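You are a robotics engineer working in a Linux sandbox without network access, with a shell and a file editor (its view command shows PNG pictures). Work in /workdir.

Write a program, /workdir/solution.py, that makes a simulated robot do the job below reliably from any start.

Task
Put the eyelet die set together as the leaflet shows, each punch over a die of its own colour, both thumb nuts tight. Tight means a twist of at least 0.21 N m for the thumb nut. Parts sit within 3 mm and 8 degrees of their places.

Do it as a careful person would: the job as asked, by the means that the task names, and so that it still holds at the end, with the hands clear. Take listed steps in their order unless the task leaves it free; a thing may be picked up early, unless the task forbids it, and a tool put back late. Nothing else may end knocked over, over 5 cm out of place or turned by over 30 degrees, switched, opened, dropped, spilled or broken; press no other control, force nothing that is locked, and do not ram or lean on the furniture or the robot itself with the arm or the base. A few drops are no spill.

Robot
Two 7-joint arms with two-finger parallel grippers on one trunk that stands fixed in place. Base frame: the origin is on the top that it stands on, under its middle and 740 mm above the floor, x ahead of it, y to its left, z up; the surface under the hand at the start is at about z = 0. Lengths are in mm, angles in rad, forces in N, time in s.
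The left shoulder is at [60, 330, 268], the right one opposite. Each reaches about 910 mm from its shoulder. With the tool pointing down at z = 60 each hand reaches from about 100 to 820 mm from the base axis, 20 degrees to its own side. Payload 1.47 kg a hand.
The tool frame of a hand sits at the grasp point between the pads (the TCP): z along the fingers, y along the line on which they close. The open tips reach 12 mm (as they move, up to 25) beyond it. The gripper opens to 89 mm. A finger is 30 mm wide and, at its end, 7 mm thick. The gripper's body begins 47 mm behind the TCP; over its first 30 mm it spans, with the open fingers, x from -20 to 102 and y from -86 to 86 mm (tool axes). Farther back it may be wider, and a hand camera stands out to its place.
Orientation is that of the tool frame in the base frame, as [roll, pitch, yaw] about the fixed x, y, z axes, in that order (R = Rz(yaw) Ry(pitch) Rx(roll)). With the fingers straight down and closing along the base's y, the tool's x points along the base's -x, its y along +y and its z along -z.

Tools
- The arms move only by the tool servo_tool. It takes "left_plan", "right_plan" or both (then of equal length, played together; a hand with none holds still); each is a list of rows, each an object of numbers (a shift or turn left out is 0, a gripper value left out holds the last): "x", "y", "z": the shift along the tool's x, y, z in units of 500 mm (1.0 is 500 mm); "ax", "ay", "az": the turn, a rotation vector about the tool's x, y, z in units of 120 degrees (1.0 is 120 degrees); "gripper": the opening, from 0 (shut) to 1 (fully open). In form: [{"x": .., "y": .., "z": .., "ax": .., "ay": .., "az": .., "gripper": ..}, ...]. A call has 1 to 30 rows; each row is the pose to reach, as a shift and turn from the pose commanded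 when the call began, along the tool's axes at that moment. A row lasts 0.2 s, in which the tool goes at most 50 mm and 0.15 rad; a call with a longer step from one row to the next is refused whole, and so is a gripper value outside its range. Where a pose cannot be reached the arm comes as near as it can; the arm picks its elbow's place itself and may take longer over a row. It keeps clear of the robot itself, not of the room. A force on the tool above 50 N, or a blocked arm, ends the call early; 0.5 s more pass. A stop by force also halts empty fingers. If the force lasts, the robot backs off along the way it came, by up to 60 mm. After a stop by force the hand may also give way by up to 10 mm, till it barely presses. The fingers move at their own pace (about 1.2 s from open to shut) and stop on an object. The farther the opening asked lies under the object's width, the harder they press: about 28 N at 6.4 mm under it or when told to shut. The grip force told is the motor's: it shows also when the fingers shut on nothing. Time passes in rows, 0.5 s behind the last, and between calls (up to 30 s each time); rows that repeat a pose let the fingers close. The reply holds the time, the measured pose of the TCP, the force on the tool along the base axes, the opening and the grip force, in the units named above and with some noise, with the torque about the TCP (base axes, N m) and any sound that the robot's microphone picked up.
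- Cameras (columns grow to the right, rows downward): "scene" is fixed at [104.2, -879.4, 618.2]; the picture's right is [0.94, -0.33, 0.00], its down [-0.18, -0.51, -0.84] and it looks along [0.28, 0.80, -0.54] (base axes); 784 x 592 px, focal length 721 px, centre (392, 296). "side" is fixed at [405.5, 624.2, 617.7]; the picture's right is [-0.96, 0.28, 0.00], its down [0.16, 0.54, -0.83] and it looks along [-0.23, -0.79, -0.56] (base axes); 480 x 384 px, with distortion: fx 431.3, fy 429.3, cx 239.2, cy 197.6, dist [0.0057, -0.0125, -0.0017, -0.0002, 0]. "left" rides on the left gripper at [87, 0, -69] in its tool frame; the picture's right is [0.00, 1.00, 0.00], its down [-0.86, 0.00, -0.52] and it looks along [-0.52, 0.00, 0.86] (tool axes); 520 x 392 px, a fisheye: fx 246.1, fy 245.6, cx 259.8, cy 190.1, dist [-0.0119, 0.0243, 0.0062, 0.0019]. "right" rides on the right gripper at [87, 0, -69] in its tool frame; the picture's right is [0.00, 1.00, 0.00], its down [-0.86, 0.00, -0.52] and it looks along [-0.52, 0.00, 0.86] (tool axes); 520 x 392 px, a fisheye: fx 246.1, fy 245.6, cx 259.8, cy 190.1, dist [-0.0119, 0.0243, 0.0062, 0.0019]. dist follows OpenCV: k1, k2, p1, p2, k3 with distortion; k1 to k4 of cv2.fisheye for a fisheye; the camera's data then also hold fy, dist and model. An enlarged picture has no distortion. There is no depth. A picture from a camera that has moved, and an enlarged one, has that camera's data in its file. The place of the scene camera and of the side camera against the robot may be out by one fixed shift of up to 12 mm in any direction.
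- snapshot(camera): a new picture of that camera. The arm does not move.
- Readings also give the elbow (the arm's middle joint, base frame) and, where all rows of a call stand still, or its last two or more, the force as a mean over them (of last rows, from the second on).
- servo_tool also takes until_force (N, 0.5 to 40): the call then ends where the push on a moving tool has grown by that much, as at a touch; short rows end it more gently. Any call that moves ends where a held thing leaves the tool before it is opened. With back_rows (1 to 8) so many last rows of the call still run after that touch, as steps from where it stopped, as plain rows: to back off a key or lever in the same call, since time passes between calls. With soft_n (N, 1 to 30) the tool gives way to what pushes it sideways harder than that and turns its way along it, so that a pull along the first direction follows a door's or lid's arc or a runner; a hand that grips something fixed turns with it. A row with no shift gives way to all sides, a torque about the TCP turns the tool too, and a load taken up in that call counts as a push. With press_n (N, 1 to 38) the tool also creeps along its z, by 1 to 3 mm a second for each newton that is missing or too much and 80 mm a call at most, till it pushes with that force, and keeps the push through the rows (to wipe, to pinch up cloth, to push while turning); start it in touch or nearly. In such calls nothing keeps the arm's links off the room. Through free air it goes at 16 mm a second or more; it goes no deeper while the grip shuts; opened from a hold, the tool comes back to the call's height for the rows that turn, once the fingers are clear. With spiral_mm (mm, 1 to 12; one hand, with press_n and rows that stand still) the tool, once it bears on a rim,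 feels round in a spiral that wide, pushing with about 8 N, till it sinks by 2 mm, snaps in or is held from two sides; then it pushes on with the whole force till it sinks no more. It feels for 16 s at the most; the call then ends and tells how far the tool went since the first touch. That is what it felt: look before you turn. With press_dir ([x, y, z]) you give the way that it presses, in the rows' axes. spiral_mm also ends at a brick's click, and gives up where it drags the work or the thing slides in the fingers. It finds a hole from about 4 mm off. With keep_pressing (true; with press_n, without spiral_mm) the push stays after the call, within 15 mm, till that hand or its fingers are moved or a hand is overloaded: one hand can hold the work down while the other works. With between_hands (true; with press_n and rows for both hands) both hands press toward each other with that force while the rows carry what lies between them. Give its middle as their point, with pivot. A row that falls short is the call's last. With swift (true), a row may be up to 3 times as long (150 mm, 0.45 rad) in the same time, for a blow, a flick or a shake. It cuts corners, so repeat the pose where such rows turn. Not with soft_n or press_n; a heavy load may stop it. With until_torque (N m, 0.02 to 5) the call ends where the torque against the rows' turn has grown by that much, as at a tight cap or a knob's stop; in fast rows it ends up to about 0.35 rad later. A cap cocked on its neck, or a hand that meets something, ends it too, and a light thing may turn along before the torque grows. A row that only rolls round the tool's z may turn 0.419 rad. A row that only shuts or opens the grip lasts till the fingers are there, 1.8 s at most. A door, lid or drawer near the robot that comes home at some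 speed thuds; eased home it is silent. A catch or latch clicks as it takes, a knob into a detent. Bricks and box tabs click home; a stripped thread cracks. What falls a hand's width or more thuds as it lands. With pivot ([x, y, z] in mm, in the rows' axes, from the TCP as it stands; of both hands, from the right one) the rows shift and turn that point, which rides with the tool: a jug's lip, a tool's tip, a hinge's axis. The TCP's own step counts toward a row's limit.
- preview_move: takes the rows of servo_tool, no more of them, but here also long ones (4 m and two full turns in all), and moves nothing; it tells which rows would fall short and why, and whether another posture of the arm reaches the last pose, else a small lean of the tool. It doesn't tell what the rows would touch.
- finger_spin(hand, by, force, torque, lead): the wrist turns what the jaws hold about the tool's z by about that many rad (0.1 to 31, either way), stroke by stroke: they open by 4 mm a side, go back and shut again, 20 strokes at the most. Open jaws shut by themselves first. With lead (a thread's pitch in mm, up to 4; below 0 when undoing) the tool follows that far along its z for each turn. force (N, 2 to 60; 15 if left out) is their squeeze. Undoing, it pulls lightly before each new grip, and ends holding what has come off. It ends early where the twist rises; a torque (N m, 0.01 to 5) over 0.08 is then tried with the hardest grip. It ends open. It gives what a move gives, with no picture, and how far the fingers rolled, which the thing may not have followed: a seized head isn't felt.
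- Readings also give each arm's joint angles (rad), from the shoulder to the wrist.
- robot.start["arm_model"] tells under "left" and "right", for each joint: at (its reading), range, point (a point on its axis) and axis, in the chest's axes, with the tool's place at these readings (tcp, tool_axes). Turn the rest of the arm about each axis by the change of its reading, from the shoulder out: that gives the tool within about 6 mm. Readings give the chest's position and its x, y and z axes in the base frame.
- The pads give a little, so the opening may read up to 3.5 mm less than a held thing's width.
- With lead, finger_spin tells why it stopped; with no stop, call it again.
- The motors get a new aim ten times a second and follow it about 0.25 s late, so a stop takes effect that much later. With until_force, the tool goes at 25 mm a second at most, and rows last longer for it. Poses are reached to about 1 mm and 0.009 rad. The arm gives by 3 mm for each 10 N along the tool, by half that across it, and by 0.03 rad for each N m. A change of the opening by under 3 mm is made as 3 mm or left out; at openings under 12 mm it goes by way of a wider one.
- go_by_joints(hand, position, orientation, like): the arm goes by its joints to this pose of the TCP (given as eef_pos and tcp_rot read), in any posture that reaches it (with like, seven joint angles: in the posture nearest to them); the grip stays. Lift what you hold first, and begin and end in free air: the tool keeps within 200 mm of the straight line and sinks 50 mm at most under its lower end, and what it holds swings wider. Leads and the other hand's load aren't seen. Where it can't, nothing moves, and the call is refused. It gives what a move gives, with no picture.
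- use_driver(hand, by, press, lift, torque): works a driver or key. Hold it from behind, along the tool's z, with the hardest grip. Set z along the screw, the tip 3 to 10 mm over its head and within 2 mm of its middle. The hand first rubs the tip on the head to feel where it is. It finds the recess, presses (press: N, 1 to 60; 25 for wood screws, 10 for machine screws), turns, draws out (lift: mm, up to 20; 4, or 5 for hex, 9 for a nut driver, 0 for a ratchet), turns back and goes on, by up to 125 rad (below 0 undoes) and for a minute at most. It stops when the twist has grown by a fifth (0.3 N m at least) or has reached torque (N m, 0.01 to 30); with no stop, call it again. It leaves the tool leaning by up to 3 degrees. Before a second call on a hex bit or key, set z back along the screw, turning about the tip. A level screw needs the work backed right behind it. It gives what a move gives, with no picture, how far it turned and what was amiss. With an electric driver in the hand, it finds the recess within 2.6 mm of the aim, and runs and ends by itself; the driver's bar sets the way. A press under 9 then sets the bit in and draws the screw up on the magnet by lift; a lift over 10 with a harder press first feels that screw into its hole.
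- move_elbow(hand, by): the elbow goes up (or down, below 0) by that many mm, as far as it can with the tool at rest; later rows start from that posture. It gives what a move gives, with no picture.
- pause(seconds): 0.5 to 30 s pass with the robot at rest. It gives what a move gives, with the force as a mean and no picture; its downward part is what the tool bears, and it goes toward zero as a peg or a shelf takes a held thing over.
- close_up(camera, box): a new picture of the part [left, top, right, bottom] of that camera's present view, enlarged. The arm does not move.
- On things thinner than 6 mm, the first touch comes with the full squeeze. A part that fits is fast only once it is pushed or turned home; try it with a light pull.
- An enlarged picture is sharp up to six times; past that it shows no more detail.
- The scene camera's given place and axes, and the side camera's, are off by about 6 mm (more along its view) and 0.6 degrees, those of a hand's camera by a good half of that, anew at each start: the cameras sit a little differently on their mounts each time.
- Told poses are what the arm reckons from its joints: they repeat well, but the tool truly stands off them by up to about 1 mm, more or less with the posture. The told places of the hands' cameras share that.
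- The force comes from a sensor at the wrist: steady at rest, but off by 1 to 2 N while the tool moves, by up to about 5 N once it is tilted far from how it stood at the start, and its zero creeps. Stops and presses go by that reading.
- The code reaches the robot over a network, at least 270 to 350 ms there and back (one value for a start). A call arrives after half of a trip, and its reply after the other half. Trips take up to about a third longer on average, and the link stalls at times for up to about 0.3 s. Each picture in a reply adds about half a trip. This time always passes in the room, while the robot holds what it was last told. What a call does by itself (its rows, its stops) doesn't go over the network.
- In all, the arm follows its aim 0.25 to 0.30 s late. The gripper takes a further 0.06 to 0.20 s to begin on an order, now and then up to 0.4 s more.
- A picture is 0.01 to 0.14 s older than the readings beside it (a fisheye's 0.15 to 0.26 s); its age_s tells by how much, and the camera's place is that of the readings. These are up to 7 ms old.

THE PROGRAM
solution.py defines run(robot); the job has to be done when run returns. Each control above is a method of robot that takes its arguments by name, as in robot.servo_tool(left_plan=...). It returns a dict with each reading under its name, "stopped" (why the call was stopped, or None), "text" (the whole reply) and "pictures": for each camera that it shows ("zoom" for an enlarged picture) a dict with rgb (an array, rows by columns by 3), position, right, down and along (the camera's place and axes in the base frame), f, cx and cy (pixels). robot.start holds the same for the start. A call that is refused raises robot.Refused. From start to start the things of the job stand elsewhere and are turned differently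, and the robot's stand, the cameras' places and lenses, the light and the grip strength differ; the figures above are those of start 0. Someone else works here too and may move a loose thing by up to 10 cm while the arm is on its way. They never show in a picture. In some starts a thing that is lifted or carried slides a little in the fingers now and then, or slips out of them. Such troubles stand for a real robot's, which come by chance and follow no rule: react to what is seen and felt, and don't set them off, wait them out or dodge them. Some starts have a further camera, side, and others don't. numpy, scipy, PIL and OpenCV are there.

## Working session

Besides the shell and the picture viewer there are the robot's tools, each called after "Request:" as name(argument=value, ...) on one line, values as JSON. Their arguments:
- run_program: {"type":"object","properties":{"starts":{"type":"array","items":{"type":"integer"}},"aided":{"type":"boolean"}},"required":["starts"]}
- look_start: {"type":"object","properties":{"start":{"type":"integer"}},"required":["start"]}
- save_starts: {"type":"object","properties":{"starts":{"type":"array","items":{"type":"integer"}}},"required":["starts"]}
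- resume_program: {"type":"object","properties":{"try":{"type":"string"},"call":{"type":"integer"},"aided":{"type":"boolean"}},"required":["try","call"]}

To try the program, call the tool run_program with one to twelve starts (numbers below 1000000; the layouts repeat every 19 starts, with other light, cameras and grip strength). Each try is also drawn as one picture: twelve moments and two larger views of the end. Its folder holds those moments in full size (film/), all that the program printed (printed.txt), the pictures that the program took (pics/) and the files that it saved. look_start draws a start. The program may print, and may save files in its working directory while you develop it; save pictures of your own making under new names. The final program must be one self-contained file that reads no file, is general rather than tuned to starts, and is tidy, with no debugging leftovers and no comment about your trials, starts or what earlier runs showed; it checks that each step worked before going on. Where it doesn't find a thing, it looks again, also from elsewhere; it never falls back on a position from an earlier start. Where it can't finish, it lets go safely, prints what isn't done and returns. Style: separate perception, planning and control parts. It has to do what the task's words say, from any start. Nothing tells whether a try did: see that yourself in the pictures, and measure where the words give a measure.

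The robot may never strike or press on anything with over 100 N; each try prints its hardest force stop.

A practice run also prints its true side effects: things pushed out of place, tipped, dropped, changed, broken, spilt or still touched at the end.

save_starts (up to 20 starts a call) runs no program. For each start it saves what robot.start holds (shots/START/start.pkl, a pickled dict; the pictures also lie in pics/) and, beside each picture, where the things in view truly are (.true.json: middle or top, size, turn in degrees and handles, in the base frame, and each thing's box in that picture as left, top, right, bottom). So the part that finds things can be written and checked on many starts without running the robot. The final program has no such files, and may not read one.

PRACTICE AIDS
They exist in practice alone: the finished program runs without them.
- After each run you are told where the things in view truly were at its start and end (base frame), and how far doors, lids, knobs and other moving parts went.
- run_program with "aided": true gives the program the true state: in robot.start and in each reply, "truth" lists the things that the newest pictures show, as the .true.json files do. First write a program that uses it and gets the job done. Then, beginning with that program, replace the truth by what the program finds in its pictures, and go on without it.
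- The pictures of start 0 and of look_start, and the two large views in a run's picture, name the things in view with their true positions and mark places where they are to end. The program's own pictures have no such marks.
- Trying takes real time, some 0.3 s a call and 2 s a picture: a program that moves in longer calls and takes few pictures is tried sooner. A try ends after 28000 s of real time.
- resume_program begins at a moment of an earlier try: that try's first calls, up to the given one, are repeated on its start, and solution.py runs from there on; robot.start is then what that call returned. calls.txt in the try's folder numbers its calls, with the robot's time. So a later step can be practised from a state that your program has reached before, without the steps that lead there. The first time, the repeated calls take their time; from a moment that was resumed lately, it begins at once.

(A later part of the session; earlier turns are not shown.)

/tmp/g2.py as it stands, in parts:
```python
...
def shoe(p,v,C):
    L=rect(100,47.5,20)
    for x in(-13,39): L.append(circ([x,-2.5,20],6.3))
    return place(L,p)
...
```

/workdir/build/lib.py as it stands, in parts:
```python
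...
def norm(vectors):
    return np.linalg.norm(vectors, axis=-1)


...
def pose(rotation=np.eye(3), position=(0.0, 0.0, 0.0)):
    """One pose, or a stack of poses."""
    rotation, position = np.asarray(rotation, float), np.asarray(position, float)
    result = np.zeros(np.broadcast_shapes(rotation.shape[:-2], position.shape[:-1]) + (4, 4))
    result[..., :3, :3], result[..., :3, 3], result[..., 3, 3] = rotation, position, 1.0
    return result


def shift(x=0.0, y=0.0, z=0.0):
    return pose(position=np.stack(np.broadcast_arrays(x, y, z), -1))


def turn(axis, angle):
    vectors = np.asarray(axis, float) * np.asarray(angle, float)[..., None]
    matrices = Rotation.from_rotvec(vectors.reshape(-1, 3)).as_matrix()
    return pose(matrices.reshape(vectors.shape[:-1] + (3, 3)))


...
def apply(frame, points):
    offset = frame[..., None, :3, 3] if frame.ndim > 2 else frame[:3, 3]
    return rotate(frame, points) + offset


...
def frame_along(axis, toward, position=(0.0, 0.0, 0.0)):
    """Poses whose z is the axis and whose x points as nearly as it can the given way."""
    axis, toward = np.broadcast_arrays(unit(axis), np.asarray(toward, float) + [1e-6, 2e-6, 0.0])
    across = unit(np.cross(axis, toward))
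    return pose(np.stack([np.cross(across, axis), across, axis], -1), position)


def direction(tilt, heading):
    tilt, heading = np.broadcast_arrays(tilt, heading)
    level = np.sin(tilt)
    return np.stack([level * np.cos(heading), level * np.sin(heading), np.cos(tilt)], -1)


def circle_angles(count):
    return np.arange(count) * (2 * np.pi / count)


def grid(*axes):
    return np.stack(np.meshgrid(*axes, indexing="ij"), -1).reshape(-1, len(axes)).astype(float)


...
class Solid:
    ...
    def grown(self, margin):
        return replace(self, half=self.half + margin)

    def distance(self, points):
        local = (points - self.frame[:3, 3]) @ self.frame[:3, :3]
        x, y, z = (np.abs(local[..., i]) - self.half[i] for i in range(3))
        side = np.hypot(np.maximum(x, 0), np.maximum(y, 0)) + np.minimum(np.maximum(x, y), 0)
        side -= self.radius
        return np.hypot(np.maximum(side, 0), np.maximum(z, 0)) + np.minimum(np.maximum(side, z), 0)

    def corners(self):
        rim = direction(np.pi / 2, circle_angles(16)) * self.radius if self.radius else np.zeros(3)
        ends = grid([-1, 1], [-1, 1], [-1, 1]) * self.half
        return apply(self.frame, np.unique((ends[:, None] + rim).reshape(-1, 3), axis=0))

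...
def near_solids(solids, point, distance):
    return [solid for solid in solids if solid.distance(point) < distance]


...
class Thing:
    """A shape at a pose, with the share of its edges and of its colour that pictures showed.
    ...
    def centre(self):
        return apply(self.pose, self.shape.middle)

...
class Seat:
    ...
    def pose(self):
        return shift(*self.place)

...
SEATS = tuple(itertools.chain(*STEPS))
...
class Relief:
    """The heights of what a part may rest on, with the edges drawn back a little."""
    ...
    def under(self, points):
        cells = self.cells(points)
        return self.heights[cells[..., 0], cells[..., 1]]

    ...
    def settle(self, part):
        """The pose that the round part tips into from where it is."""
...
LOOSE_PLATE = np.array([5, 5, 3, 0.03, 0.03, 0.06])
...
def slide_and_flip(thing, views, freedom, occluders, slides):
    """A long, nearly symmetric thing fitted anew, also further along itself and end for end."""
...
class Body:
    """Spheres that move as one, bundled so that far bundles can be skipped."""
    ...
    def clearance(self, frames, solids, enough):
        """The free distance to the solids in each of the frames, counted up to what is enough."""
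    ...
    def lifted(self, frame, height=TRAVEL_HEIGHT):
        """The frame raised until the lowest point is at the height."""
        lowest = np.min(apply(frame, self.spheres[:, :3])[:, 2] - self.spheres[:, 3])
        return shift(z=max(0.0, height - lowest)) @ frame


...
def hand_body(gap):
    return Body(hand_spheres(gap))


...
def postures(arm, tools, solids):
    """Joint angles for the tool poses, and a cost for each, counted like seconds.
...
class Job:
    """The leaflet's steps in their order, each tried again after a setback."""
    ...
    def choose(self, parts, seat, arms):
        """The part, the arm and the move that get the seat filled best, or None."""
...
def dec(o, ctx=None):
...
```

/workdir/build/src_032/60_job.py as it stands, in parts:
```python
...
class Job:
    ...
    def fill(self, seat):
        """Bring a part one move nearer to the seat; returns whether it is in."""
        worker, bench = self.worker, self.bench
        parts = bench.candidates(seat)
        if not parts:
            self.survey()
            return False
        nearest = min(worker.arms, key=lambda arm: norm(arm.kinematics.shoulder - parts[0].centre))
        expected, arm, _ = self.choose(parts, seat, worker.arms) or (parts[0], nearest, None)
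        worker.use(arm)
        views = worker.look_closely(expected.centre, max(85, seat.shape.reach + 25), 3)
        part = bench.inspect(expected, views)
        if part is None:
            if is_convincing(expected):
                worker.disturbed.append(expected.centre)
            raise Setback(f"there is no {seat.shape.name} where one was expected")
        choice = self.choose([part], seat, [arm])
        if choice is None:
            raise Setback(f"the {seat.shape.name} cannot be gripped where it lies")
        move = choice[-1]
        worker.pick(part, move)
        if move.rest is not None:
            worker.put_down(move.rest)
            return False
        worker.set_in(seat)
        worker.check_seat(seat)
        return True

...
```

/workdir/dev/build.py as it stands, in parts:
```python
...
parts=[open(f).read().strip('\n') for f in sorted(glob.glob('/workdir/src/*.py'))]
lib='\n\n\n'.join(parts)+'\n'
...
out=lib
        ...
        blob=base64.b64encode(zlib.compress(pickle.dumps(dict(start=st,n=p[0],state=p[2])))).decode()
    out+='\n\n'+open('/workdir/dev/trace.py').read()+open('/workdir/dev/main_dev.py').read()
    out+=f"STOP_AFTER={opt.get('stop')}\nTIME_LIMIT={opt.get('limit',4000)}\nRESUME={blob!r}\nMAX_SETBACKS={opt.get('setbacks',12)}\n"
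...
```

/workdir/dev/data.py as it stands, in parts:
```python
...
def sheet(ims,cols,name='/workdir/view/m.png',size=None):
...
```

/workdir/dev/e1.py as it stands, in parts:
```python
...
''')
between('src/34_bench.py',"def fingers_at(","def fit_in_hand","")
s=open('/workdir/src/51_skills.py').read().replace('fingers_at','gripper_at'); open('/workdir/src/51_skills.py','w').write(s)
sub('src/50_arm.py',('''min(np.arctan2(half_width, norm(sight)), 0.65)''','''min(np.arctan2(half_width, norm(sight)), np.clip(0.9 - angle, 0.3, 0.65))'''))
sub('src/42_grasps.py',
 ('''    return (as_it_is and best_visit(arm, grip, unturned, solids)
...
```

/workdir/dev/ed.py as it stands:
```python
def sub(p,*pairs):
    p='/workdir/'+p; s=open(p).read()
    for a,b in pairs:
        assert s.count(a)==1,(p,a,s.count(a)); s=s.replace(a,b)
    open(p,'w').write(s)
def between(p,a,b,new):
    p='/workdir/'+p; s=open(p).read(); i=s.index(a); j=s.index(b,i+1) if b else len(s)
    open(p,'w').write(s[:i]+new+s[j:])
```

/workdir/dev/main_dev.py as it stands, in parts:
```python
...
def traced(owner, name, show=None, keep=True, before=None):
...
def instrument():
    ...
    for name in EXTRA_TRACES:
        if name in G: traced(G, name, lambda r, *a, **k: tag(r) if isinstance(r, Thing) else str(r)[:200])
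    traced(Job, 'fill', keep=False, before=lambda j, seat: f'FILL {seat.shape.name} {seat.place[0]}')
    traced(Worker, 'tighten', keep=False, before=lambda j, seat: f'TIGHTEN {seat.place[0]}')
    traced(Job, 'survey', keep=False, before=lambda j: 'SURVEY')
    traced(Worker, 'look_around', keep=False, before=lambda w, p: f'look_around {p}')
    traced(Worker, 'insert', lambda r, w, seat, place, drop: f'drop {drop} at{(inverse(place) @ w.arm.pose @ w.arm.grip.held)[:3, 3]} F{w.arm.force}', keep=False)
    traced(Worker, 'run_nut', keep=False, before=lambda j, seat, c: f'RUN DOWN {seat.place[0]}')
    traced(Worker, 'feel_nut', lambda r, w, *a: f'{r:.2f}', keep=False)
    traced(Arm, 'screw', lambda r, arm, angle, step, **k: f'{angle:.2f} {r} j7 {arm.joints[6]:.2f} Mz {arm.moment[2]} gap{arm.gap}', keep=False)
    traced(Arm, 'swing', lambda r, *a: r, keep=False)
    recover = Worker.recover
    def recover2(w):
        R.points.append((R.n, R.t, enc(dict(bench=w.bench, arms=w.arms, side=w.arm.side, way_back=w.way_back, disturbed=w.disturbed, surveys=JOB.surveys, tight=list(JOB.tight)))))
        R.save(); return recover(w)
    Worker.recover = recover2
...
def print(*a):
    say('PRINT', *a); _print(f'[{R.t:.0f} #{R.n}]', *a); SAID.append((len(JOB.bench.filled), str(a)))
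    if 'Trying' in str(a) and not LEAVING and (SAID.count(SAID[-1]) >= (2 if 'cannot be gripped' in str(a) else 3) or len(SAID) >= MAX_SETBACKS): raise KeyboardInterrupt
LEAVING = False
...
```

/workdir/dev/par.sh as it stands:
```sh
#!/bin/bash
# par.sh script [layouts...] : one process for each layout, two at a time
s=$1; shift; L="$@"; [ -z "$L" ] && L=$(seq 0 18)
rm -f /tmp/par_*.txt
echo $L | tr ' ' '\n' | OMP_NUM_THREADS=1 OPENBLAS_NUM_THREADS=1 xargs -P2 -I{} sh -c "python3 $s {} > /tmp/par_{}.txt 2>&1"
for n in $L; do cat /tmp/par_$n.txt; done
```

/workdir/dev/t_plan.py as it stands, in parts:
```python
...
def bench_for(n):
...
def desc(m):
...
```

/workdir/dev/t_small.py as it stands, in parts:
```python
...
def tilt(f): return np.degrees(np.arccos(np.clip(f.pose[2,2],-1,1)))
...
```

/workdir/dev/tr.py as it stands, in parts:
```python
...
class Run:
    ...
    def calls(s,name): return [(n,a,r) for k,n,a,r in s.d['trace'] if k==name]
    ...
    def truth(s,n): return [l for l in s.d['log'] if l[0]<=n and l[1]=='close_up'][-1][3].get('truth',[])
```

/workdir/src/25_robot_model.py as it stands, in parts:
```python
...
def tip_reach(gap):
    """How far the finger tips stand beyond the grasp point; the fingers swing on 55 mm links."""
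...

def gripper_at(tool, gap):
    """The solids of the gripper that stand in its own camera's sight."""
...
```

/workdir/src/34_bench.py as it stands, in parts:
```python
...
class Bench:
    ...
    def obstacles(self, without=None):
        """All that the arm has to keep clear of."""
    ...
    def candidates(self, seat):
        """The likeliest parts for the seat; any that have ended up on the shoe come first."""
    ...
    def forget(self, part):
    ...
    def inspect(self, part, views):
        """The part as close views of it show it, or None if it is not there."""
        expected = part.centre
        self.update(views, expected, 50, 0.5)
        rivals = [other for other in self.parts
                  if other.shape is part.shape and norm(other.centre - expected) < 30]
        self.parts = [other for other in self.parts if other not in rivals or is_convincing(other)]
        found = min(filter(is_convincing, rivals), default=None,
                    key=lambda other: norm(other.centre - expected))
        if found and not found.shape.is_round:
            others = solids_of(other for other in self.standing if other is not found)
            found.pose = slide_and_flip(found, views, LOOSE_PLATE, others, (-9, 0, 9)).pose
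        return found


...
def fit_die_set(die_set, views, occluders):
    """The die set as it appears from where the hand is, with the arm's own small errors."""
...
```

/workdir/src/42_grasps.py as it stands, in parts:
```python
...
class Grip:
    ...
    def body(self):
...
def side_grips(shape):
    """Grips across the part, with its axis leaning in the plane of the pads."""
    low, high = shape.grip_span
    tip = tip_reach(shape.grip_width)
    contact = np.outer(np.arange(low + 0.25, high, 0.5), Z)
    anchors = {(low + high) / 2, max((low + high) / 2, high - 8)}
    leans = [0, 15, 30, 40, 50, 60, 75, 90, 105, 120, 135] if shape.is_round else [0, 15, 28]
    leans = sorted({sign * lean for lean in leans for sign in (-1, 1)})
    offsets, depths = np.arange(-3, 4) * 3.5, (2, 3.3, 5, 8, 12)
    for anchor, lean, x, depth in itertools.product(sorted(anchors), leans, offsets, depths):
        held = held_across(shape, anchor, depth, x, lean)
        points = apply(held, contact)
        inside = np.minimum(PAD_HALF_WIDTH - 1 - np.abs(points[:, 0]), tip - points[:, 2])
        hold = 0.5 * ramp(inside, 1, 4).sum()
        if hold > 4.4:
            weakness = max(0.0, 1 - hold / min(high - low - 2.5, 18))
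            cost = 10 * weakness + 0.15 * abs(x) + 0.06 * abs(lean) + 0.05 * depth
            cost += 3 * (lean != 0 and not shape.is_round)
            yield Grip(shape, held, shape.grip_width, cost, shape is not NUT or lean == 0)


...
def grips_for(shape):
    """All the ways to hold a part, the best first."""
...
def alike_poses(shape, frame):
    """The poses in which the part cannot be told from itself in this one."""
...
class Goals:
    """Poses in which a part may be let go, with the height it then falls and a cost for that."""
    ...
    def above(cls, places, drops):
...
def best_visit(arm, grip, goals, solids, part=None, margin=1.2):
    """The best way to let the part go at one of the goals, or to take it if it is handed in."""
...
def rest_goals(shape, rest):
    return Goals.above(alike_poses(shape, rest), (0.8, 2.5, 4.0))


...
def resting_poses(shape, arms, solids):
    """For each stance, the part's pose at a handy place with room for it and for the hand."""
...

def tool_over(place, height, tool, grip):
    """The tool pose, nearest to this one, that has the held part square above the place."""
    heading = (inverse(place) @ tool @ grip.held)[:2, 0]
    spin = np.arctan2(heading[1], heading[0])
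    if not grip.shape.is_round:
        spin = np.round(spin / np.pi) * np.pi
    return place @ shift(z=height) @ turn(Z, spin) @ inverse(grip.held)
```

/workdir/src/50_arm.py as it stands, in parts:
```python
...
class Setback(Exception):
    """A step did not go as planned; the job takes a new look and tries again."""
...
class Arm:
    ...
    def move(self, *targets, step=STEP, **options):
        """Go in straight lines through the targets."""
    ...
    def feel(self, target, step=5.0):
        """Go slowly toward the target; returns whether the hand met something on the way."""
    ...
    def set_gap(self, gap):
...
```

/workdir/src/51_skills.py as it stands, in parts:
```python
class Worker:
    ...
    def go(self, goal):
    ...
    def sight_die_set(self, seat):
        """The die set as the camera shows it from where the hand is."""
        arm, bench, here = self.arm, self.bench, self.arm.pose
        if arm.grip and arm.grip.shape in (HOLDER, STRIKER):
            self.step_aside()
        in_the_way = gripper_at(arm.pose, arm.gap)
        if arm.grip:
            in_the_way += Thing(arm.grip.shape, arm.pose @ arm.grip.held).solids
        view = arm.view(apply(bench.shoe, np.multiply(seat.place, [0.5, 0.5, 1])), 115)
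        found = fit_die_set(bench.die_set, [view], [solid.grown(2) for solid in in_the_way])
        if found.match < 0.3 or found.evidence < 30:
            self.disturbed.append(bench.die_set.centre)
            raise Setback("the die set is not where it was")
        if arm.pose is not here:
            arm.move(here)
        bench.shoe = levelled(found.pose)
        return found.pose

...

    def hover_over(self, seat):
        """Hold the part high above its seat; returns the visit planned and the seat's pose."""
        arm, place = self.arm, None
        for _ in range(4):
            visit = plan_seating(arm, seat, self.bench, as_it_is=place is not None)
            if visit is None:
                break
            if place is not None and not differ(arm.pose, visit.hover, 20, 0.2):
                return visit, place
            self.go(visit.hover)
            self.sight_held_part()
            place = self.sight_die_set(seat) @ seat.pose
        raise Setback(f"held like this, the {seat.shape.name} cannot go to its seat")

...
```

```bash
cd /workdir/dev && sed -i "s/'feel_nut'/'feel_height'/" main_dev.py && python3 build.py lib && cat > t_sight.py <<'E'
from tr import *
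rng=np.random.default_rng(0)
for run in sys.argv[1:]:
    R=Run(run); out=[]; bad=[]
    for n,a,r in R.calls('fit_die_set'):
        if len(a[0][1])!=1: continue
        a=S.dec(a,R)[0]; v=a[1][0]
        gap=[l for l in R.d['log'] if l[0]<n and l[1]=='servo_tool'][-1][3][v.side+'_finger_gap']
        occ=[s.grown(2) for s in S.gripper_at(v.tool,gap)]+a[2][4:]
        f=S.fit_die_set(a[0],a[1],occ); t=[x for x in R.truth(n) if x['name']=='die shoe']
        e=S.norm((S.apply(f.pose,[0,0,60.25])-t[0]['centre'])[:2]) if t else -1
        out.append(f'{f.match:.2f}/{f.evidence:.0f}/{e:.1f}')
        d=rng.uniform(15,60)*S.direction(np.pi/2,rng.uniform(0,6.3))
        g=S.fit_die_set(S.Thing(a[0].shape,S.shift(*d)@a[0].pose),a[1],occ); e=S.norm(g.pose[:3,3]-f.pose[:3,3])
        bad.append(f'{g.match:.2f}/{g.evidence:.0f}'+'(ok)'*int(e<1.5))
    print(run,*out); print('  moved:',*bad)
E
time bash par.sh t_sight.py 032_start0 032_start2 032_start18 029_start13
```

```text
032_start0 0.85/538/0.5 0.83/328/0.3 0.81/524/0.6 0.77/260/0.1 0.75/454/0.5 0.79/259/0.4 0.74/542/1.5 0.68/358/1.3 0.64/376/1.5 0.70/291/1.5 0.76/801/0.7 0.77/805/1.1 0.72/469/0.3 0.73/457/1.0 0.62/461/0.4 0.62/446/0.5 0.82/239/0.3 0.71/188/0.0 0.83/305/1.3 0.75/265/1.0 0.82/511/1.1 0.76/392/0.3 0.76/609/1.2 0.73/485/0.5 0.45/30/0.9
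  moved: 0.52/150 0.23/42 0.10/-228 0.29/-30 0.11/-241 0.18/-105 0.12/-291 0.14/-166 0.08/-253 0.12/-121 0.16/-178 0.08/-485 0.10/-277 0.09/-452 0.06/-775 0.09/-552 0.54/66 0.48/23 0.14/-168 0.13/-50 0.26/-170 0.13/-312 0.19/-314 0.13/-333 0.32/-138
032_start2 0.84/544/0.3 0.77/355/0.4 0.78/530/1.1 0.68/231/0.5 0.63/397/0.5 0.65/265/1.0 0.62/368/0.6 0.70/327/1.2 0.66/400/0.9 0.64/218/0.8 0.73/130/1.2 0.76/884/0.5 0.75/895/0.5 0.76/883/0.8 0.77/905/0.1 0.59/177/0.5 0.62/192/0.8 0.70/794/0.5 0.69/912/0.8 0.71/451/1.0 0.70/591/0.3 0.70/596/0.7 0.67/506/0.5 0.66/433/0.8 0.66/382/0.5 0.58/221/1.0 0.56/191/1.5 0.65/750/1.5 0.65/731/1.1 0.70/750/1.2 0.70/746/0.5 0.66/606/1.0 0.63/507/1.0 0.77/519/1.5 0.76/487/1.0 0.67/573/1.1 0.69/362/0.7 0.65/507/0.9 0.65/522/0.9 0.63/309/0.3 0.64/513/0.8
  moved: 0.06/-233 0.52/140 0.33/5 0.07/-167 0.17/-141 0.13/-154 0.05/-347 0.09/-167 0.05/-435 0.44/89 0.21/-33 0.14/-452 0.13/-448 0.13/-408 0.10/-545 0.10/-282 0.13/-168 0.11/-570 0.37/-9 0.09/-314 0.21/-308 0.15/-435 0.44/24 0.17/-343 0.38/-6 0.30/35 0.36/38 0.14/-494 0.17/-599 0.20/-379 0.18/-315 0.19/-318 0.24/-269 0.69/391 0.25/-320 0.39/46 0.52/124 0.45/120 0.12/-393 0.43/57 0.10/-306
032_start18 0.87/554/0.8 0.89/377/1.0 0.77/456/0.2 0.78/261/0.8 0.74/433/0.1 0.73/242/0.6 0.65/445/0.9 0.72/365/0.9 0.69/431/0.2 0.72/272/0.8 0.65/553/0.1 0.65/548/0.5 0.70/666/0.8 0.71/669/0.1 0.63/453/0.7 0.62/422/0.3 0.66/581/0.9 0.71/491/1.3 0.66/613/0.7 0.66/345/0.6 0.79/496/0.5 0.76/458/0.4 0.69/304/0.2 0.68/774/1.1 0.66/785/0.5 0.64/311/0.9 0.62/287/0.7 0.73/633/1.1 0.73/610/1.1 0.81/369/0.8 0.78/416/0.9 0.74/385/0.9 0.71/351/1.2 0.76/394/0.9 0.75/387/0.7 0.75/316/1.6 0.69/304/0.1 0.74/306/0.6 0.73/296/0.6 0.66/272/0.5 0.67/284/0.0 0.72/334/1.1
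  moved: 0.41/77 0.20/15 0.06/-220 0.35/36 0.07/-245 0.09/-73 0.06/-323 0.10/-107 0.05/-470 0.14/-114 0.64/521(ok) 0.15/-391 0.13/-479 0.09/-413 0.14/-83 0.14/-186 0.49/205 0.13/-551 0.31/-141 0.20/-136 0.26/-161 0.21/-223 0.19/-266 0.09/-797 0.35/-68 0.35/-108 0.38/-16 0.18/-233 0.65/375 0.16/-129 0.32/-36 0.17/-184 0.31/-57 0.18/-280 0.11/-375 0.07/-305 0.15/-319 0.08/-549 0.17/-256 0.12/-564 0.12/-588 0.50/29
029_start13 0.86/557/0.6 0.87/380/0.5 0.72/443/1.4 0.73/263/0.6 0.65/353/1.9 0.83/338/0.7 0.63/436/1.2 0.70/363/0.9 0.66/426/1.1 0.65/262/1.0 0.75/801/0.7 0.75/796/1.1 0.69/449/1.3 0.68/444/1.5 0.65/413/1.7 0.66/427/1.2 0.70/710/1.0 0.68/708/0.7 0.76/215/1.3 0.82/276/0.8 0.77/428/1.0 0.78/371/1.2 0.66/374/1.8 0.71/401/1.3 0.65/311/1.0 0.65/304/1.5 0.65/380/1.0 0.75/415/0.7 0.69/311/1.7 0.70/310/1.4 0.64/380/2.9 0.71/498/1.6 0.73/886/1.0 0.73/863/1.2 0.69/702/1.9 0.71/772/2.0 0.71/719/0.8 0.64/597/1.5 0.56/394/0.2
  moved: 0.11/-197 0.68/231 0.07/-227 0.07/-159 0.06/-189 0.34/7 0.30/19 0.07/-229 0.22/-79 0.10/-107 0.44/228 0.10/-544 0.08/-369 0.19/-284 0.06/-746 0.07/-48 0.13/-325 0.11/-637 0.10/-196 0.09/-107 0.13/-375 0.07/-331 0.11/-353 0.18/-206 0.07/-586 0.57/189 0.08/-265 0.16/-341 0.09/-375 0.36/18 0.18/-297 0.32/27 0.10/-739 0.21/-402 0.20/-362 0.12/-607 0.22/-331 0.15/-427 0.36/-62
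real	2m2.049s
user	3m31.155s
sys	0m0.946s
```

```bash
cd /workdir && for r in runs/02[3-9]* runs/03*; do [ -f $r/log.txt ] && grep -B2 "stop:.*left the tool" $r/log.txt | grep -v "^--" | grep -v plan_move | cut -c1-200 | sed "s|^|${r#runs/} |" | sed 's/the commanded pose is now the//'; done
```

```text
025_start4 [462 #239 p101]   fit_in_hand eyelet die[500.8   9.1  12.5] tilt2.2 m0.76 t0.60 e62 | d[ 0.77  0.08 -0.5 ] tilt1 moved[-0.08 -0.11  0.22] rot2.2 
025_start4 [466 #240 p101]    stop: stopped in row 10 (left hand): the held thing left the tool;  [502.9   5.  168.4] F [-0.1, -0.2, -0.5] M [0.04, -0.01, 0.0] gap 0.0 []
026_start9 [326 #147 p58]   fit_in_hand eyelet die[620.9 195.2  12.4] tilt2.6 m0.69 t0.60 e48 | d[-0.14 -0.8  -0.63] tilt0 moved[-0.97  0.09  0.23] rot2.5 
026_start9 [335 #149 p58]    stop: stopped in row 24 (left hand): the held thing left the tool;  [ 294.4 -171.1  259.8] F [0.3, -0.5, -0.1] M [0.07, 0.03, 0.0] gap 0.0 []
026_start9 [607 #243 p92]   fit_in_hand hook die[390.2 -47.7  11.9] tilt1.2 m0.69 t1.00 e78 | d[ 0.24 -0.71  0.86] tilt0 moved[-0.05  0.03  0.35] rot1.2 
026_start9 [613 #245 p92]    stop: stopped in row 5 (left hand): the held thing left the tool;   [ 323.  -119.5  168.2] F [-0.4, 0.6, -0.1] M [-0.11, -0.09, -0.01] gap 0.0 []
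032_start4 [251 #127 p49]   fit_in_hand eyelet die[501.2   8.4  12.9] tilt2.7 m0.66 t0.60 e47 | d[ 1.24 -0.59 -0.12] tilt1 moved[-0.07 -0.07  0.41] rot2.4 
032_start4 [255 #128 p49]    stop: stopped in row 10 (left hand): the held thing left the tool;  [502.7   4.7 168.2] F [-0.1, -0.3, -0.3] M [0.05, -0.01, -0.01] gap 0.0 []
032_start4 [403 #170 p61]   fit_in_hand eyelet die[150.5 -32.1   9.7] tilt90.7 m0.64 t0.60 e37 | d[ 0.47  0.88 -0.25] tilt90 moved[-0.47  0.15 -0.36] rot0.6 
032_start4 [406 #171 p61]    stop: stopped in row 7 (left hand): the held thing left the tool;   [162.1 -43.2 100.4] F [-0.1, -0.7, 0.0] M [0.1, 0.0, -0.05] gap 0.0 []
032_start4 [678 #282 p106]   fit_in_hand hook die[213.9 -80.5  11.8] tilt0.2 m0.76 t1.00 e90 | d[ 0.87 -0.45  0.81] tilt0 moved[ 0.13 -0.    0.4 ] rot0.2 
032_start4 [682 #284 p106]    stop: stopped in row 1 (left hand): the held thing left the tool;   [214.4 -77.1 168.3] F [-0.1, -0.5, -0.2] M [0.08, -0.01, -0.02] gap 0.0 []
```

```bash
cd /workdir/dev && cat > e2.py <<'E'
from ed import *
sub('src/51_skills.py',("found.match < 0.3 or found.evidence < 30","found.match < 0.42 or found.evidence < 30"))
sub('src/42_grasps.py',("if hold > 4.4:","if hold > (4.4 if shape.is_round else 3.4):"),
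  ("(0.8, 2.5, 4.0))","(0.8, 2.5, 4.0) if rest[2, 2] > 0.9 else (0.8, 4.0, 8.0, 12.0))"))
E
python3 e2.py; python3 build.py lib; cat > t_drop.py <<'E'
from t_plan import *
def stage(n,k):
    B,arms=bench_for(n)
    for seat in S.SEATS[:k]:
        P=B.candidates(seat)
        if P: B.forget(P[0])
        B.filled+=(seat,)
    return B,arms
def case(n,seed):
    rng=np.random.default_rng(seed*100+n)
    k=rng.choice([0,1,2,3,5,6,8,9,10,11,13,14,15,16]); seat=S.SEATS[k]; B,arms=stage(n,k)
    old=B.candidates(seat)[0]; B.forget(old); shape=seat.shape; relief=S.Relief(B.standing)
    while True:
        f=rng.choice([0,0,rng.uniform()]); p=old.centre*(1-f)+f*B.shoe[:3,3]+rng.normal(0,45,3)
        tl=rng.choice([0,90,90,180] if shape.height<30 else [90]*5+[180]) if shape.height>16 else rng.choice([0,0,0,90])
        T=S.frame_along(S.direction(np.radians(tl),rng.uniform(0,6.3)),[.3,.2,1]); T=S.shift(*(p-S.apply(T,shape.middle)))@T
        t=S.Thing(shape,T,.8,1,200); t.pose=relief.settle(t); pts=S.apply(t.pose,shape.skin)
        if abs(tilt(t)-tl)<25 and t.centre[2]<45 and t.centre[0]>30 and min(s.distance(pts).min() for s in B.obstacles())>-1 and np.ptp(relief.under(pts))<(1 if rng.uniform()<.8 else 12): break
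    B.parts.append(t); return B,arms,seat,t
if __name__=='__main__':
  for n in map(int,sys.argv[1:]):
    for seed in range(6):
        B,arms,seat,t=case(n,seed); J=S.Job.__new__(S.Job); J.bench=B; J.worker=types.SimpleNamespace(arms=arms,arm=arms[0]); t0=time.time()
        p,a,m=J.choose([t],seat,arms) or (t,None,None); dt=time.time()-t0
        if m is None or dt>15: print(f"{n}/{seed} {seat.shape.name} at{t.centre} tilt{tilt(t):.0f}: {(a.side[0]+' '+desc(m)) if m else 'NONE'} {dt:.0f}s")
E
time bash par.sh t_drop.py
```

```text
Still running in the background as job /tmp/bash_jobs.1000/5a17c9c5c0b8 (pid 9621).
```

```bash
cat /tmp/bash_jobs.1000/5a17c9c5c0b8/stdout /tmp/bash_jobs.1000/5a17c9c5c0b8/stderr
```

```text
0/1 collar at[506.94 -24.07  13.  ] tilt90: NONE 5s
0/2 eyelet die at[ 311.35 -155.75   10.  ] tilt90: r c7 lean90 g6 p1 way2 gap+14 REST tilt90 26s
0/3 eyelet die at[ 380.55 -185.27   13.  ] tilt180: r c30 lean135 g12 p7 way2 gap+14 REST tilt90 34s
1/0 eyelet punch at[361.04  89.03  31.  ] tilt180: NONE 17s
2/0 collar at[427.48  57.31  13.  ] tilt90: NONE 11s
2/2 hook die at[287.58 -37.04  10.  ] tilt90: r c12 lean-75 g6 p4 way2 gap+8 REST tilt90 33s
2/5 hook die at[293.61 -27.09  10.  ] tilt90: l c8 lean90 g6 p1 way2 gap+14 REST tilt90 53s
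3/0 collar at[  63.67 -198.04    5.  ] tilt0: NONE 3s
3/5 hook die at[  41.23 -128.35   12.  ] tilt180: r c25 lean-135 g14 p3 way2 gap+14 REST tilt90 24s
4/2 collar at[ 171.16 -219.83   13.  ] tilt90: NONE 10s
5/1 hook die at[ 188.85 -116.76   32.  ] tilt180: r c35 lean-135 g14 p9 way2 gap+8 REST tilt90 51s
5/4 spring at[ 74.88 -26.74  13.5 ] tilt90: r c31 lean-180 g23 p8 way4 gap+14 REST tilt90 17s
7/2 eyelet die at[447.33 -55.32  10.  ] tilt90: r c7 lean90 g6 p1 way2 gap+14 REST tilt90 27s
8/1 eyelet die at[208.11 466.43  10.  ] tilt90: l c13 lean90 g6 p2 way2 gap+14 REST tilt90 44s
8/2 thumb nut at[214.86  84.77  14.75] tilt90: NONE 10s
8/5 eyelet punch at[489.58  82.92  22.  ] tilt180: NONE 8s
9/2 hook punch at[ 312.53 -312.07   16.71] tilt82: NONE 89s
9/3 hook punch at[133.93 170.84  22.  ] tilt180: NONE 9s
9/4 eyelet die at[550.47 216.32  13.  ] tilt180: r c20 lean120 g11 p4 way2 gap+14 REST tilt90 28s
10/3 eyelet die at[340.08 170.9   19.  ] tilt90: r c33 lean-180 g23 p8 way2 gap+14 REST tilt90 67s
10/5 hook die at[ 443.52 -202.71   12.  ] tilt180: l c22 lean120 g11 p4 way2 gap+14 REST tilt90 28s
11/0 eyelet die at[237.7  20.3  10. ] tilt90: r c22 lean-180 g20 p1 way2 gap+14 REST tilt90 27s
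11/2 hook die at[303.89  75.62  10.  ] tilt90: NONE 69s
11/4 hook die at[570.31 226.39  10.  ] tilt90: r c17 lean90 g7 p7 way2 gap+14 REST tilt90 24s
11/5 collar at[187.09  -2.05  13.  ] tilt90: NONE 5s
12/1 hook die at[491.34 -22.42  12.  ] tilt180: r c22 lean120 g11 p5 way2 gap+14 REST tilt90 29s
12/2 eyelet die at[ 254.44 -104.53   10.  ] tilt90: r c8 lean90 g7 p1 way2 gap+14 REST tilt90 27s
12/3 eyelet die at[ 249.12 -113.59   13.  ] tilt180: r c23 lean-135 g12 p2 way2 gap+14 REST tilt90 40s
12/4 thumb nut at[ 390.32 -146.05   14.75] tilt90: NONE 6s
13/4 hook die at[307.83  87.31  10.  ] tilt90: r c8 lean-90 g6 p1 way2 gap+14 REST tilt90 30s
14/1 hook die at[110.43 140.38  10.  ] tilt90: l c10 lean-90 g6 p3 way2 gap+14 REST tilt90 29s
14/2 eyelet die at[597.97  64.42  10.  ] tilt90: r c25 lean-135 g12 p7 way2 gap+8 REST tilt90 28s
15/1 hook punch at[316.11 242.4   16.71] tilt82: NONE 55s
15/2 thumb nut at[110.12 161.66  14.75] tilt90: NONE 12s
15/3 hook punch at[208.56  12.24  22.  ] tilt180: NONE 11s
15/5 eyelet die at[ 398.7  -161.18   10.  ] tilt90: r c8 lean-90 g6 p1 way2 gap+14 REST tilt90 26s
16/4 hook punch at[148.66 107.66  22.  ] tilt180: NONE 11s
16/5 hook die at[377.56 -41.65  12.  ] tilt180: r c27 lean-135 g14 p3 way2 gap+14 REST tilt90 26s
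17/3 hook die at[462.3   -0.28  10.  ] tilt90: r c7 lean-90 g6 p1 way2 gap+14 REST tilt90 27s
18/1 spring at[334.65 -12.22  13.5 ] tilt90: r c26 lean-180 g23 p2 way2 gap+14 REST tilt90 16s
18/3 eyelet die at[263.77  55.34  10.  ] tilt90: r c28 lean-180 g23 p2 way2 gap+14 REST tilt90 26s

real	11m22.085s
user	21m41.900s
sys	0m2.731s
```

```bash
cd /workdir/dev && cat > e3.py <<'E'
from ed import *
sub('src/42_grasps.py',('''    return Goals.above(alike_poses(shape, rest), (0.8, 2.5, 4.0) if rest[2, 2] > 0.9 else (0.8, 4.0, 8.0, 12.0))
''','''    may_topple = shape.is_round and rest[2, 2] > 0.9 and shape.height > 20
    return Goals.above(alike_poses(shape, rest), (0.8, 2.5, 4) if may_topple else (0.8, 4, 8, 12))
'''))
E
python3 e3.py; python3 build.py lib; cat > v_bench.py <<'E'
from t_drop import *
def plot(B,t,half=130,k=2.0,extra=()):
    c=t.centre; xs=np.arange(-half,half,1/k); im=np.zeros((len(xs),len(xs),3),np.uint8)+40
    for z in (3,12,20,30,60,100,200):
        P=S.grid(c[0]+xs,c[1]+xs,[z]); m=np.zeros(len(P),bool)
        for s in S.near_solids(B.obstacles(without=t),np.r_[c[:2],z],half*1.5): m|=s.distance(P)<0
        im[m.reshape(len(xs),-1)]=(70+min(z,40)*3,70+min(z,40)*3,70+min(z,185))
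    for q,col in [(t,(255,60,60))]+list(extra):
        for p in S.apply(q.pose,q.shape.skin): cv2.circle(im,(int((p[1]-c[1]+half)*k),int((p[0]-c[0]+half)*k)),1,col,-1)
    return im
if __name__=='__main__':
    ims=[]
    for a in sys.argv[1:]:
        B,arms,seat,t=case(*map(int,a.split('/'))); ims.append(plot(B,t,100,2))
        solids=B.obstacles(without=t); picks=S.Goals.above(S.alike_poses(t.shape,t.pose),[0.0])
        for arm in arms:
            ok=[g for g in S.grips_for(t.shape) if S.best_visit(arm,g,picks,solids,t)]
            print(a,arm.side,len(ok),sorted({(round(np.degrees(np.arctan2(-g.held[0,2],-g.held[2,2]))),g.width) for g in ok}))
    sheet(ims,3)
E
python3 v_bench.py 9/2 11/2 15/1 3/0 0/2 7/2
```

```text
9/2 right 0 []
9/2 left 0 []
11/2 right 0 []
11/2 left 0 []
15/1 right 0 []
15/1 left 0 []
3/0 right 0 []
3/0 left 0 []
0/2 right 72 [(-180, 12), (-105, np.float64(20.0)), (-90, np.float64(20.0)), (90, np.float64(20.0)), (105, np.float64(20.0)), (120, np.float64(20.0))]
0/2 left 100 [(-180, 12), (-120, np.float64(20.0)), (-105, np.float64(20.0)), (-90, np.float64(20.0)), (-75, np.float64(20.0)), (-60, np.float64(20.0)), (60, np.float64(20.0)), (75, np.float64(20.0)), (90, np.float64(20.0)), (105, np.float64(20.0)), (120, np.float64(20.0))]
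7/2 right 84 [(-180, 12), (-135, np.float64(20.0)), (-120, np.float64(20.0)), (-105, np.float64(20.0)), (-90, np.float64(20.0)), (-75, np.float64(20.0)), (75, np.float64(20.0)), (90, np.float64(20.0)), (105, np.float64(20.0)), (120, np.float64(20.0))]
7/2 left 72 [(-180, 12), (-105, np.float64(20.0)), (-90, np.float64(20.0)), (-75, np.float64(20.0)), (90, np.float64(20.0)), (105, np.float64(20.0))]
```

View /workdir/view/m.png

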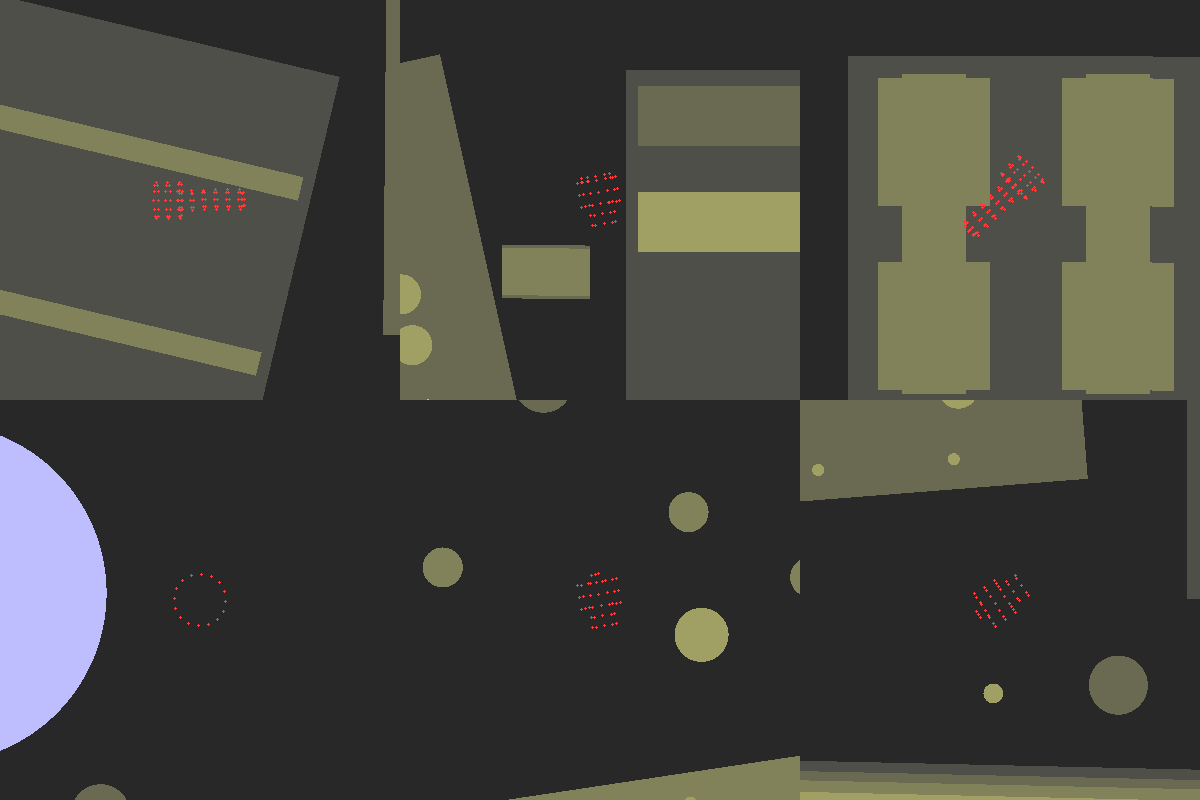

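```bash
cd /workdir/dev && cat > e4.py <<'E'
from ed import *
sub('src/42_grasps.py',('''def tool_over(place''','''def plan_drag(arm, part, solids):
    """The shut fingers' pose on a part's top, and the way that draws it into the open; or None."""
    skin = apply(part.pose, part.shape.skin)
    top = skin[skin[:, 2] > skin[:, 2].max() - 1.5].mean(0)
    walls = [solid for solid in solids if solid.corners()[:, 2].max() > skin[:, 2].min() + 3]
    headings, outline = direction(np.pi / 2, circle_angles(16)), Body(np.c_[skin, 0 * skin[:, 0]])
    room = sum(np.minimum(30, outline.clearance(pose(position=length * headings), walls, 30))
               for length in (7, 14, 21, 28))
    tools = frame_along(-Z, headings, top + tip_reach(0) * Z)
    strain = postures(arm, tools, solids)[1]
    for way in 28 * headings[np.argsort(-room)[:4]]:
        clear = np.min([hand_body(0).clearance(shift(*(share * way)) @ tools, solids, 2)
                        for share in (0, 0.5, 1)], 0) >= 2
        costs = np.where(clear, strain - np.abs(headings @ way) / 7, np.inf)
        if np.isfinite(costs.min()):
            return tools[costs.argmin()], way
    return None


def tool_over(place'''))
sub('src/51_skills.py',('''    def hover_over(self, seat):''','''    def drag(self, part):
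        """Draw a part that cannot be gripped into the open, with the finger tips on its top."""
        arm = self.arm
        plan = plan_drag(arm, part, self.bench.obstacles(without=part))
        if plan is None:
            raise Setback(f"the {part.shape.name} cannot be reached where it lies")
        tool, way = plan
        arm.set_gap(0)
        self.go(arm.body.lifted(tool))
        self.disturbed.append(part.centre)
        if arm.feel(shift(z=-4) @ tool, step=3):
            arm.move(shift(z=-0.6 if part.shape.is_round else -2.5) @ arm.pose)
            arm.move(shift(*way) @ arm.pose, step=3, until_force=2 * arm.TOUCH)

    def hover_over(self, seat):'''))
sub('src/60_job.py',('''            raise Setback(f"the {seat.shape.name} cannot be gripped where it lies")
''','''            worker.drag(part)
            return False
'''))
sub('src/34_bench.py',('''            found.pose = slide_and_flip(found, views, LOOSE_PLATE, others, (-9, 0, 9)).pose
''','''            frame = slide_and_flip(found, views, LOOSE_PLATE, others, (-9, 0, 9)).pose
            roll = np.arctan2(frame[2, 1], frame[2, 2])
            found.pose = frame @ turn(X, -roll) if abs(roll) < 0.06 else frame
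'''))
sub('dev/main_dev.py',("    traced(Arm, 'swing'","    traced(G, 'plan_drag', lambda r, *a: r and (r[0][:3, 3], r[1]))\n    traced(Arm, 'swing'"),
 ("(2 if 'cannot be gripped' in str(a) else 3)","(2 if 'cannot be reached' in str(a) else 3)"))
E
python3 e4.py; python3 build.py lib; cat > v1.py <<'E'
from t_drop import *
for a in sys.argv[1:]:
    B,arms,seat,t=case(*map(int,a.split('/'))); J=S.Job.__new__(S.Job); J.bench=B; J.worker=types.SimpleNamespace(arms=arms,arm=arms[0]); t0=time.time()
    if t.shape in (S.NUT,S.COLLAR):
        p,ar,m=J.choose([t],seat,arms) or (t,None,None); print(a,t.shape.name,m and desc(m),round(time.time()-t0))
    else:
        print(a,t.shape.name,[ (lambda r: r and (r[0][:3,3],r[1]))(S.plan_drag(arm,t,B.obstacles(without=t))) for arm in arms])
E
bash par.sh v1.py 0/1 2/0 4/2 8/2 9/2 11/2 9/3 2>&1 | head; python3 v1.py 0/1 2/0 4/2 8/2 12/4 9/2 11/2 9/3
```

```text
sh: line 1: /tmp/par_0/1.txt: No such file or directory
sh: line 1: /tmp/par_2/0.txt: No such file or directory
sh: line 1: /tmp/par_4/2.txt: No such file or directory
sh: line 1: /tmp/par_8/2.txt: No such file or directory
sh: line 1: /tmp/par_9/2.txt: No such file or directory
sh: line 1: /tmp/par_11/2.txt: No such file or directory
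sh: line 1: /tmp/par_9/3.txt: No such file or directory
cat: /tmp/par_0/1.txt: No such file or directory
cat: /tmp/par_2/0.txt: No such file or directory
cat: /tmp/par_4/2.txt: No such file or directory
0/1 collar None 5
2/0 collar c18 lean-60 g5 p2 way2 gap+14 REST tilt0 9
4/2 collar c16 lean-60 g5 p2 way2 gap+14 REST tilt0 7
8/2 thumb nut None 9
12/4 thumb nut None 6
9/2 hook punch [None, None]
11/2 hook die [(array([299.94,  74.94,  43.6 ]), array([-10.72, -25.87,   0.  ])), (array([299.94,  74.94,  43.6 ]), array([-10.72, -25.87,   0.  ]))]
9/3 hook punch [None, None]
```

```bash
cd /workdir/dev && cat > v1.py <<'E'
from t_drop import *
for a in ('9/2','9/3'):
    B,arms,seat,t=case(*map(int,a.split('/'))); solids=B.obstacles(without=t)
    skin=S.apply(t.pose,t.shape.skin); top=skin[skin[:,2]>skin[:,2].max()-1.5].mean(0); H=S.direction(np.pi/2,S.circle_angles(16))
    tools=S.frame_along(-S.Z,H,top+S.tip_reach(0)*S.Z); print(top,[S.postures(arm,tools,solids)[1] for arm in arms],S.hand_body(0).clearance(tools,solids,9))
for a in ('8/2','12/4','0/1'):
    B,arms,seat,t=case(*map(int,a.split('/'))); solids=B.obstacles(without=t); picks=S.Goals.above(S.alike_poses(t.shape,t.pose),[0.0])
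    rests=S.resting_poses(t.shape,arms,solids); print(a,[r[:3,3] for r in rests])
    for arm in arms:
        ok=[g for g in S.grips_for(t.shape) if S.best_visit(arm,g,picks,solids,t)]
        ok2=[g for g in S.grips_for(t.shape) if S.best_visit(arm,g,S.rest_goals(t.shape,rests[0]),solids)]
        f=lambda L:sorted({(round(np.degrees(np.arctan2(-g.held[0,2],-g.held[2,2])))) for g in L})
        print(arm.side,f(ok),f(ok2),len([g for g in ok if g in ok2]))
E
python3 v1.py
```

```text
[ 312.94 -331.2    27.88] [array([1.78, 1.78, 1.78, 1.78, 1.78, 1.78, 2.59, 4.55,  inf, 4.49, 2.53, 1.77, 1.78, 1.78, 1.78, 1.78]), array([ 2.07,  2.  ,  1.53,  2.45,  5.16,   inf,  7.05, 10.47, 11.08,  9.74,  4.29,  1.53,  1.53,  1.53,  1.53,  2.02])] [-1.78 -1.79 -1.77 -1.76 -1.73 -1.72 -1.71 -1.69 -1.78 -1.79 -1.77 -1.76 -1.73 -1.72 -1.71 -1.69]
[133.93 170.84  44.  ] [array([inf, inf, inf, inf, inf, inf, inf, inf, inf, inf, inf, inf, inf, inf, inf, inf]), array([inf, inf, inf, inf, inf, inf, inf, inf, inf, inf, inf, inf, inf, inf, inf, inf])] [ 9.    9.    9.    9.    9.   -6.76  2.99  9.    9.    9.    9.    9.    9.    9.    9.    9.  ]
8/2 [array([326.,  80.,   0.])]
right [-180, -120, -105, -90, -75, -60, 60, 75, 90, 105, 120] [-135, -60, -50, -40, -30, -15, 0, 15, 30, 40, 50, 120, 135] 0
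left [-180, -120, -105, -90, -75, 60, 75, 90, 105] [-135, -60, -50, -40, -30, -15, 0, 15, 30, 40, 50, 120, 135] 0
12/4 [array([422., -32.,   0.])]
right [-180, -105, -75, -50, 50, 75, 105] [-135, -60, -50, -40, -30, -15, 0, 15, 30, 40, 50, 120, 135] 0
left [-180, -105, -75, -50, 50, 75, 105] [-135, -60, -50, -40, -30, -15, 0, 15, 30, 40, 50, 120, 135] 0
0/1 [array([326., -64.,   0.])]
right [-180] [-135, -60, -50, -40, -30, -15, 0, 15, 30, 40, 50, 120, 135] 0
left [-180] [-135, -60, -50, -40, -30, -15, 0, 15, 30, 40, 50, 120, 135] 0
```

```bash
cd /workdir && sed -i 's/(0.8, 4, 8, 12))/(0.8, 5, 10, 16))/' src/42_grasps.py && sed -i "s/if 'Trying' in str(a) and not LEAVING/if 'Trying' in str(a) and 'left the tool' not in str(a) and not LEAVING/" dev/main_dev.py && python3 dev/build.py dev setbacks=30 limit=5000 && python3 -m pyflakes solution.py 2>/dev/null | head
```

```text
2686 lines
```

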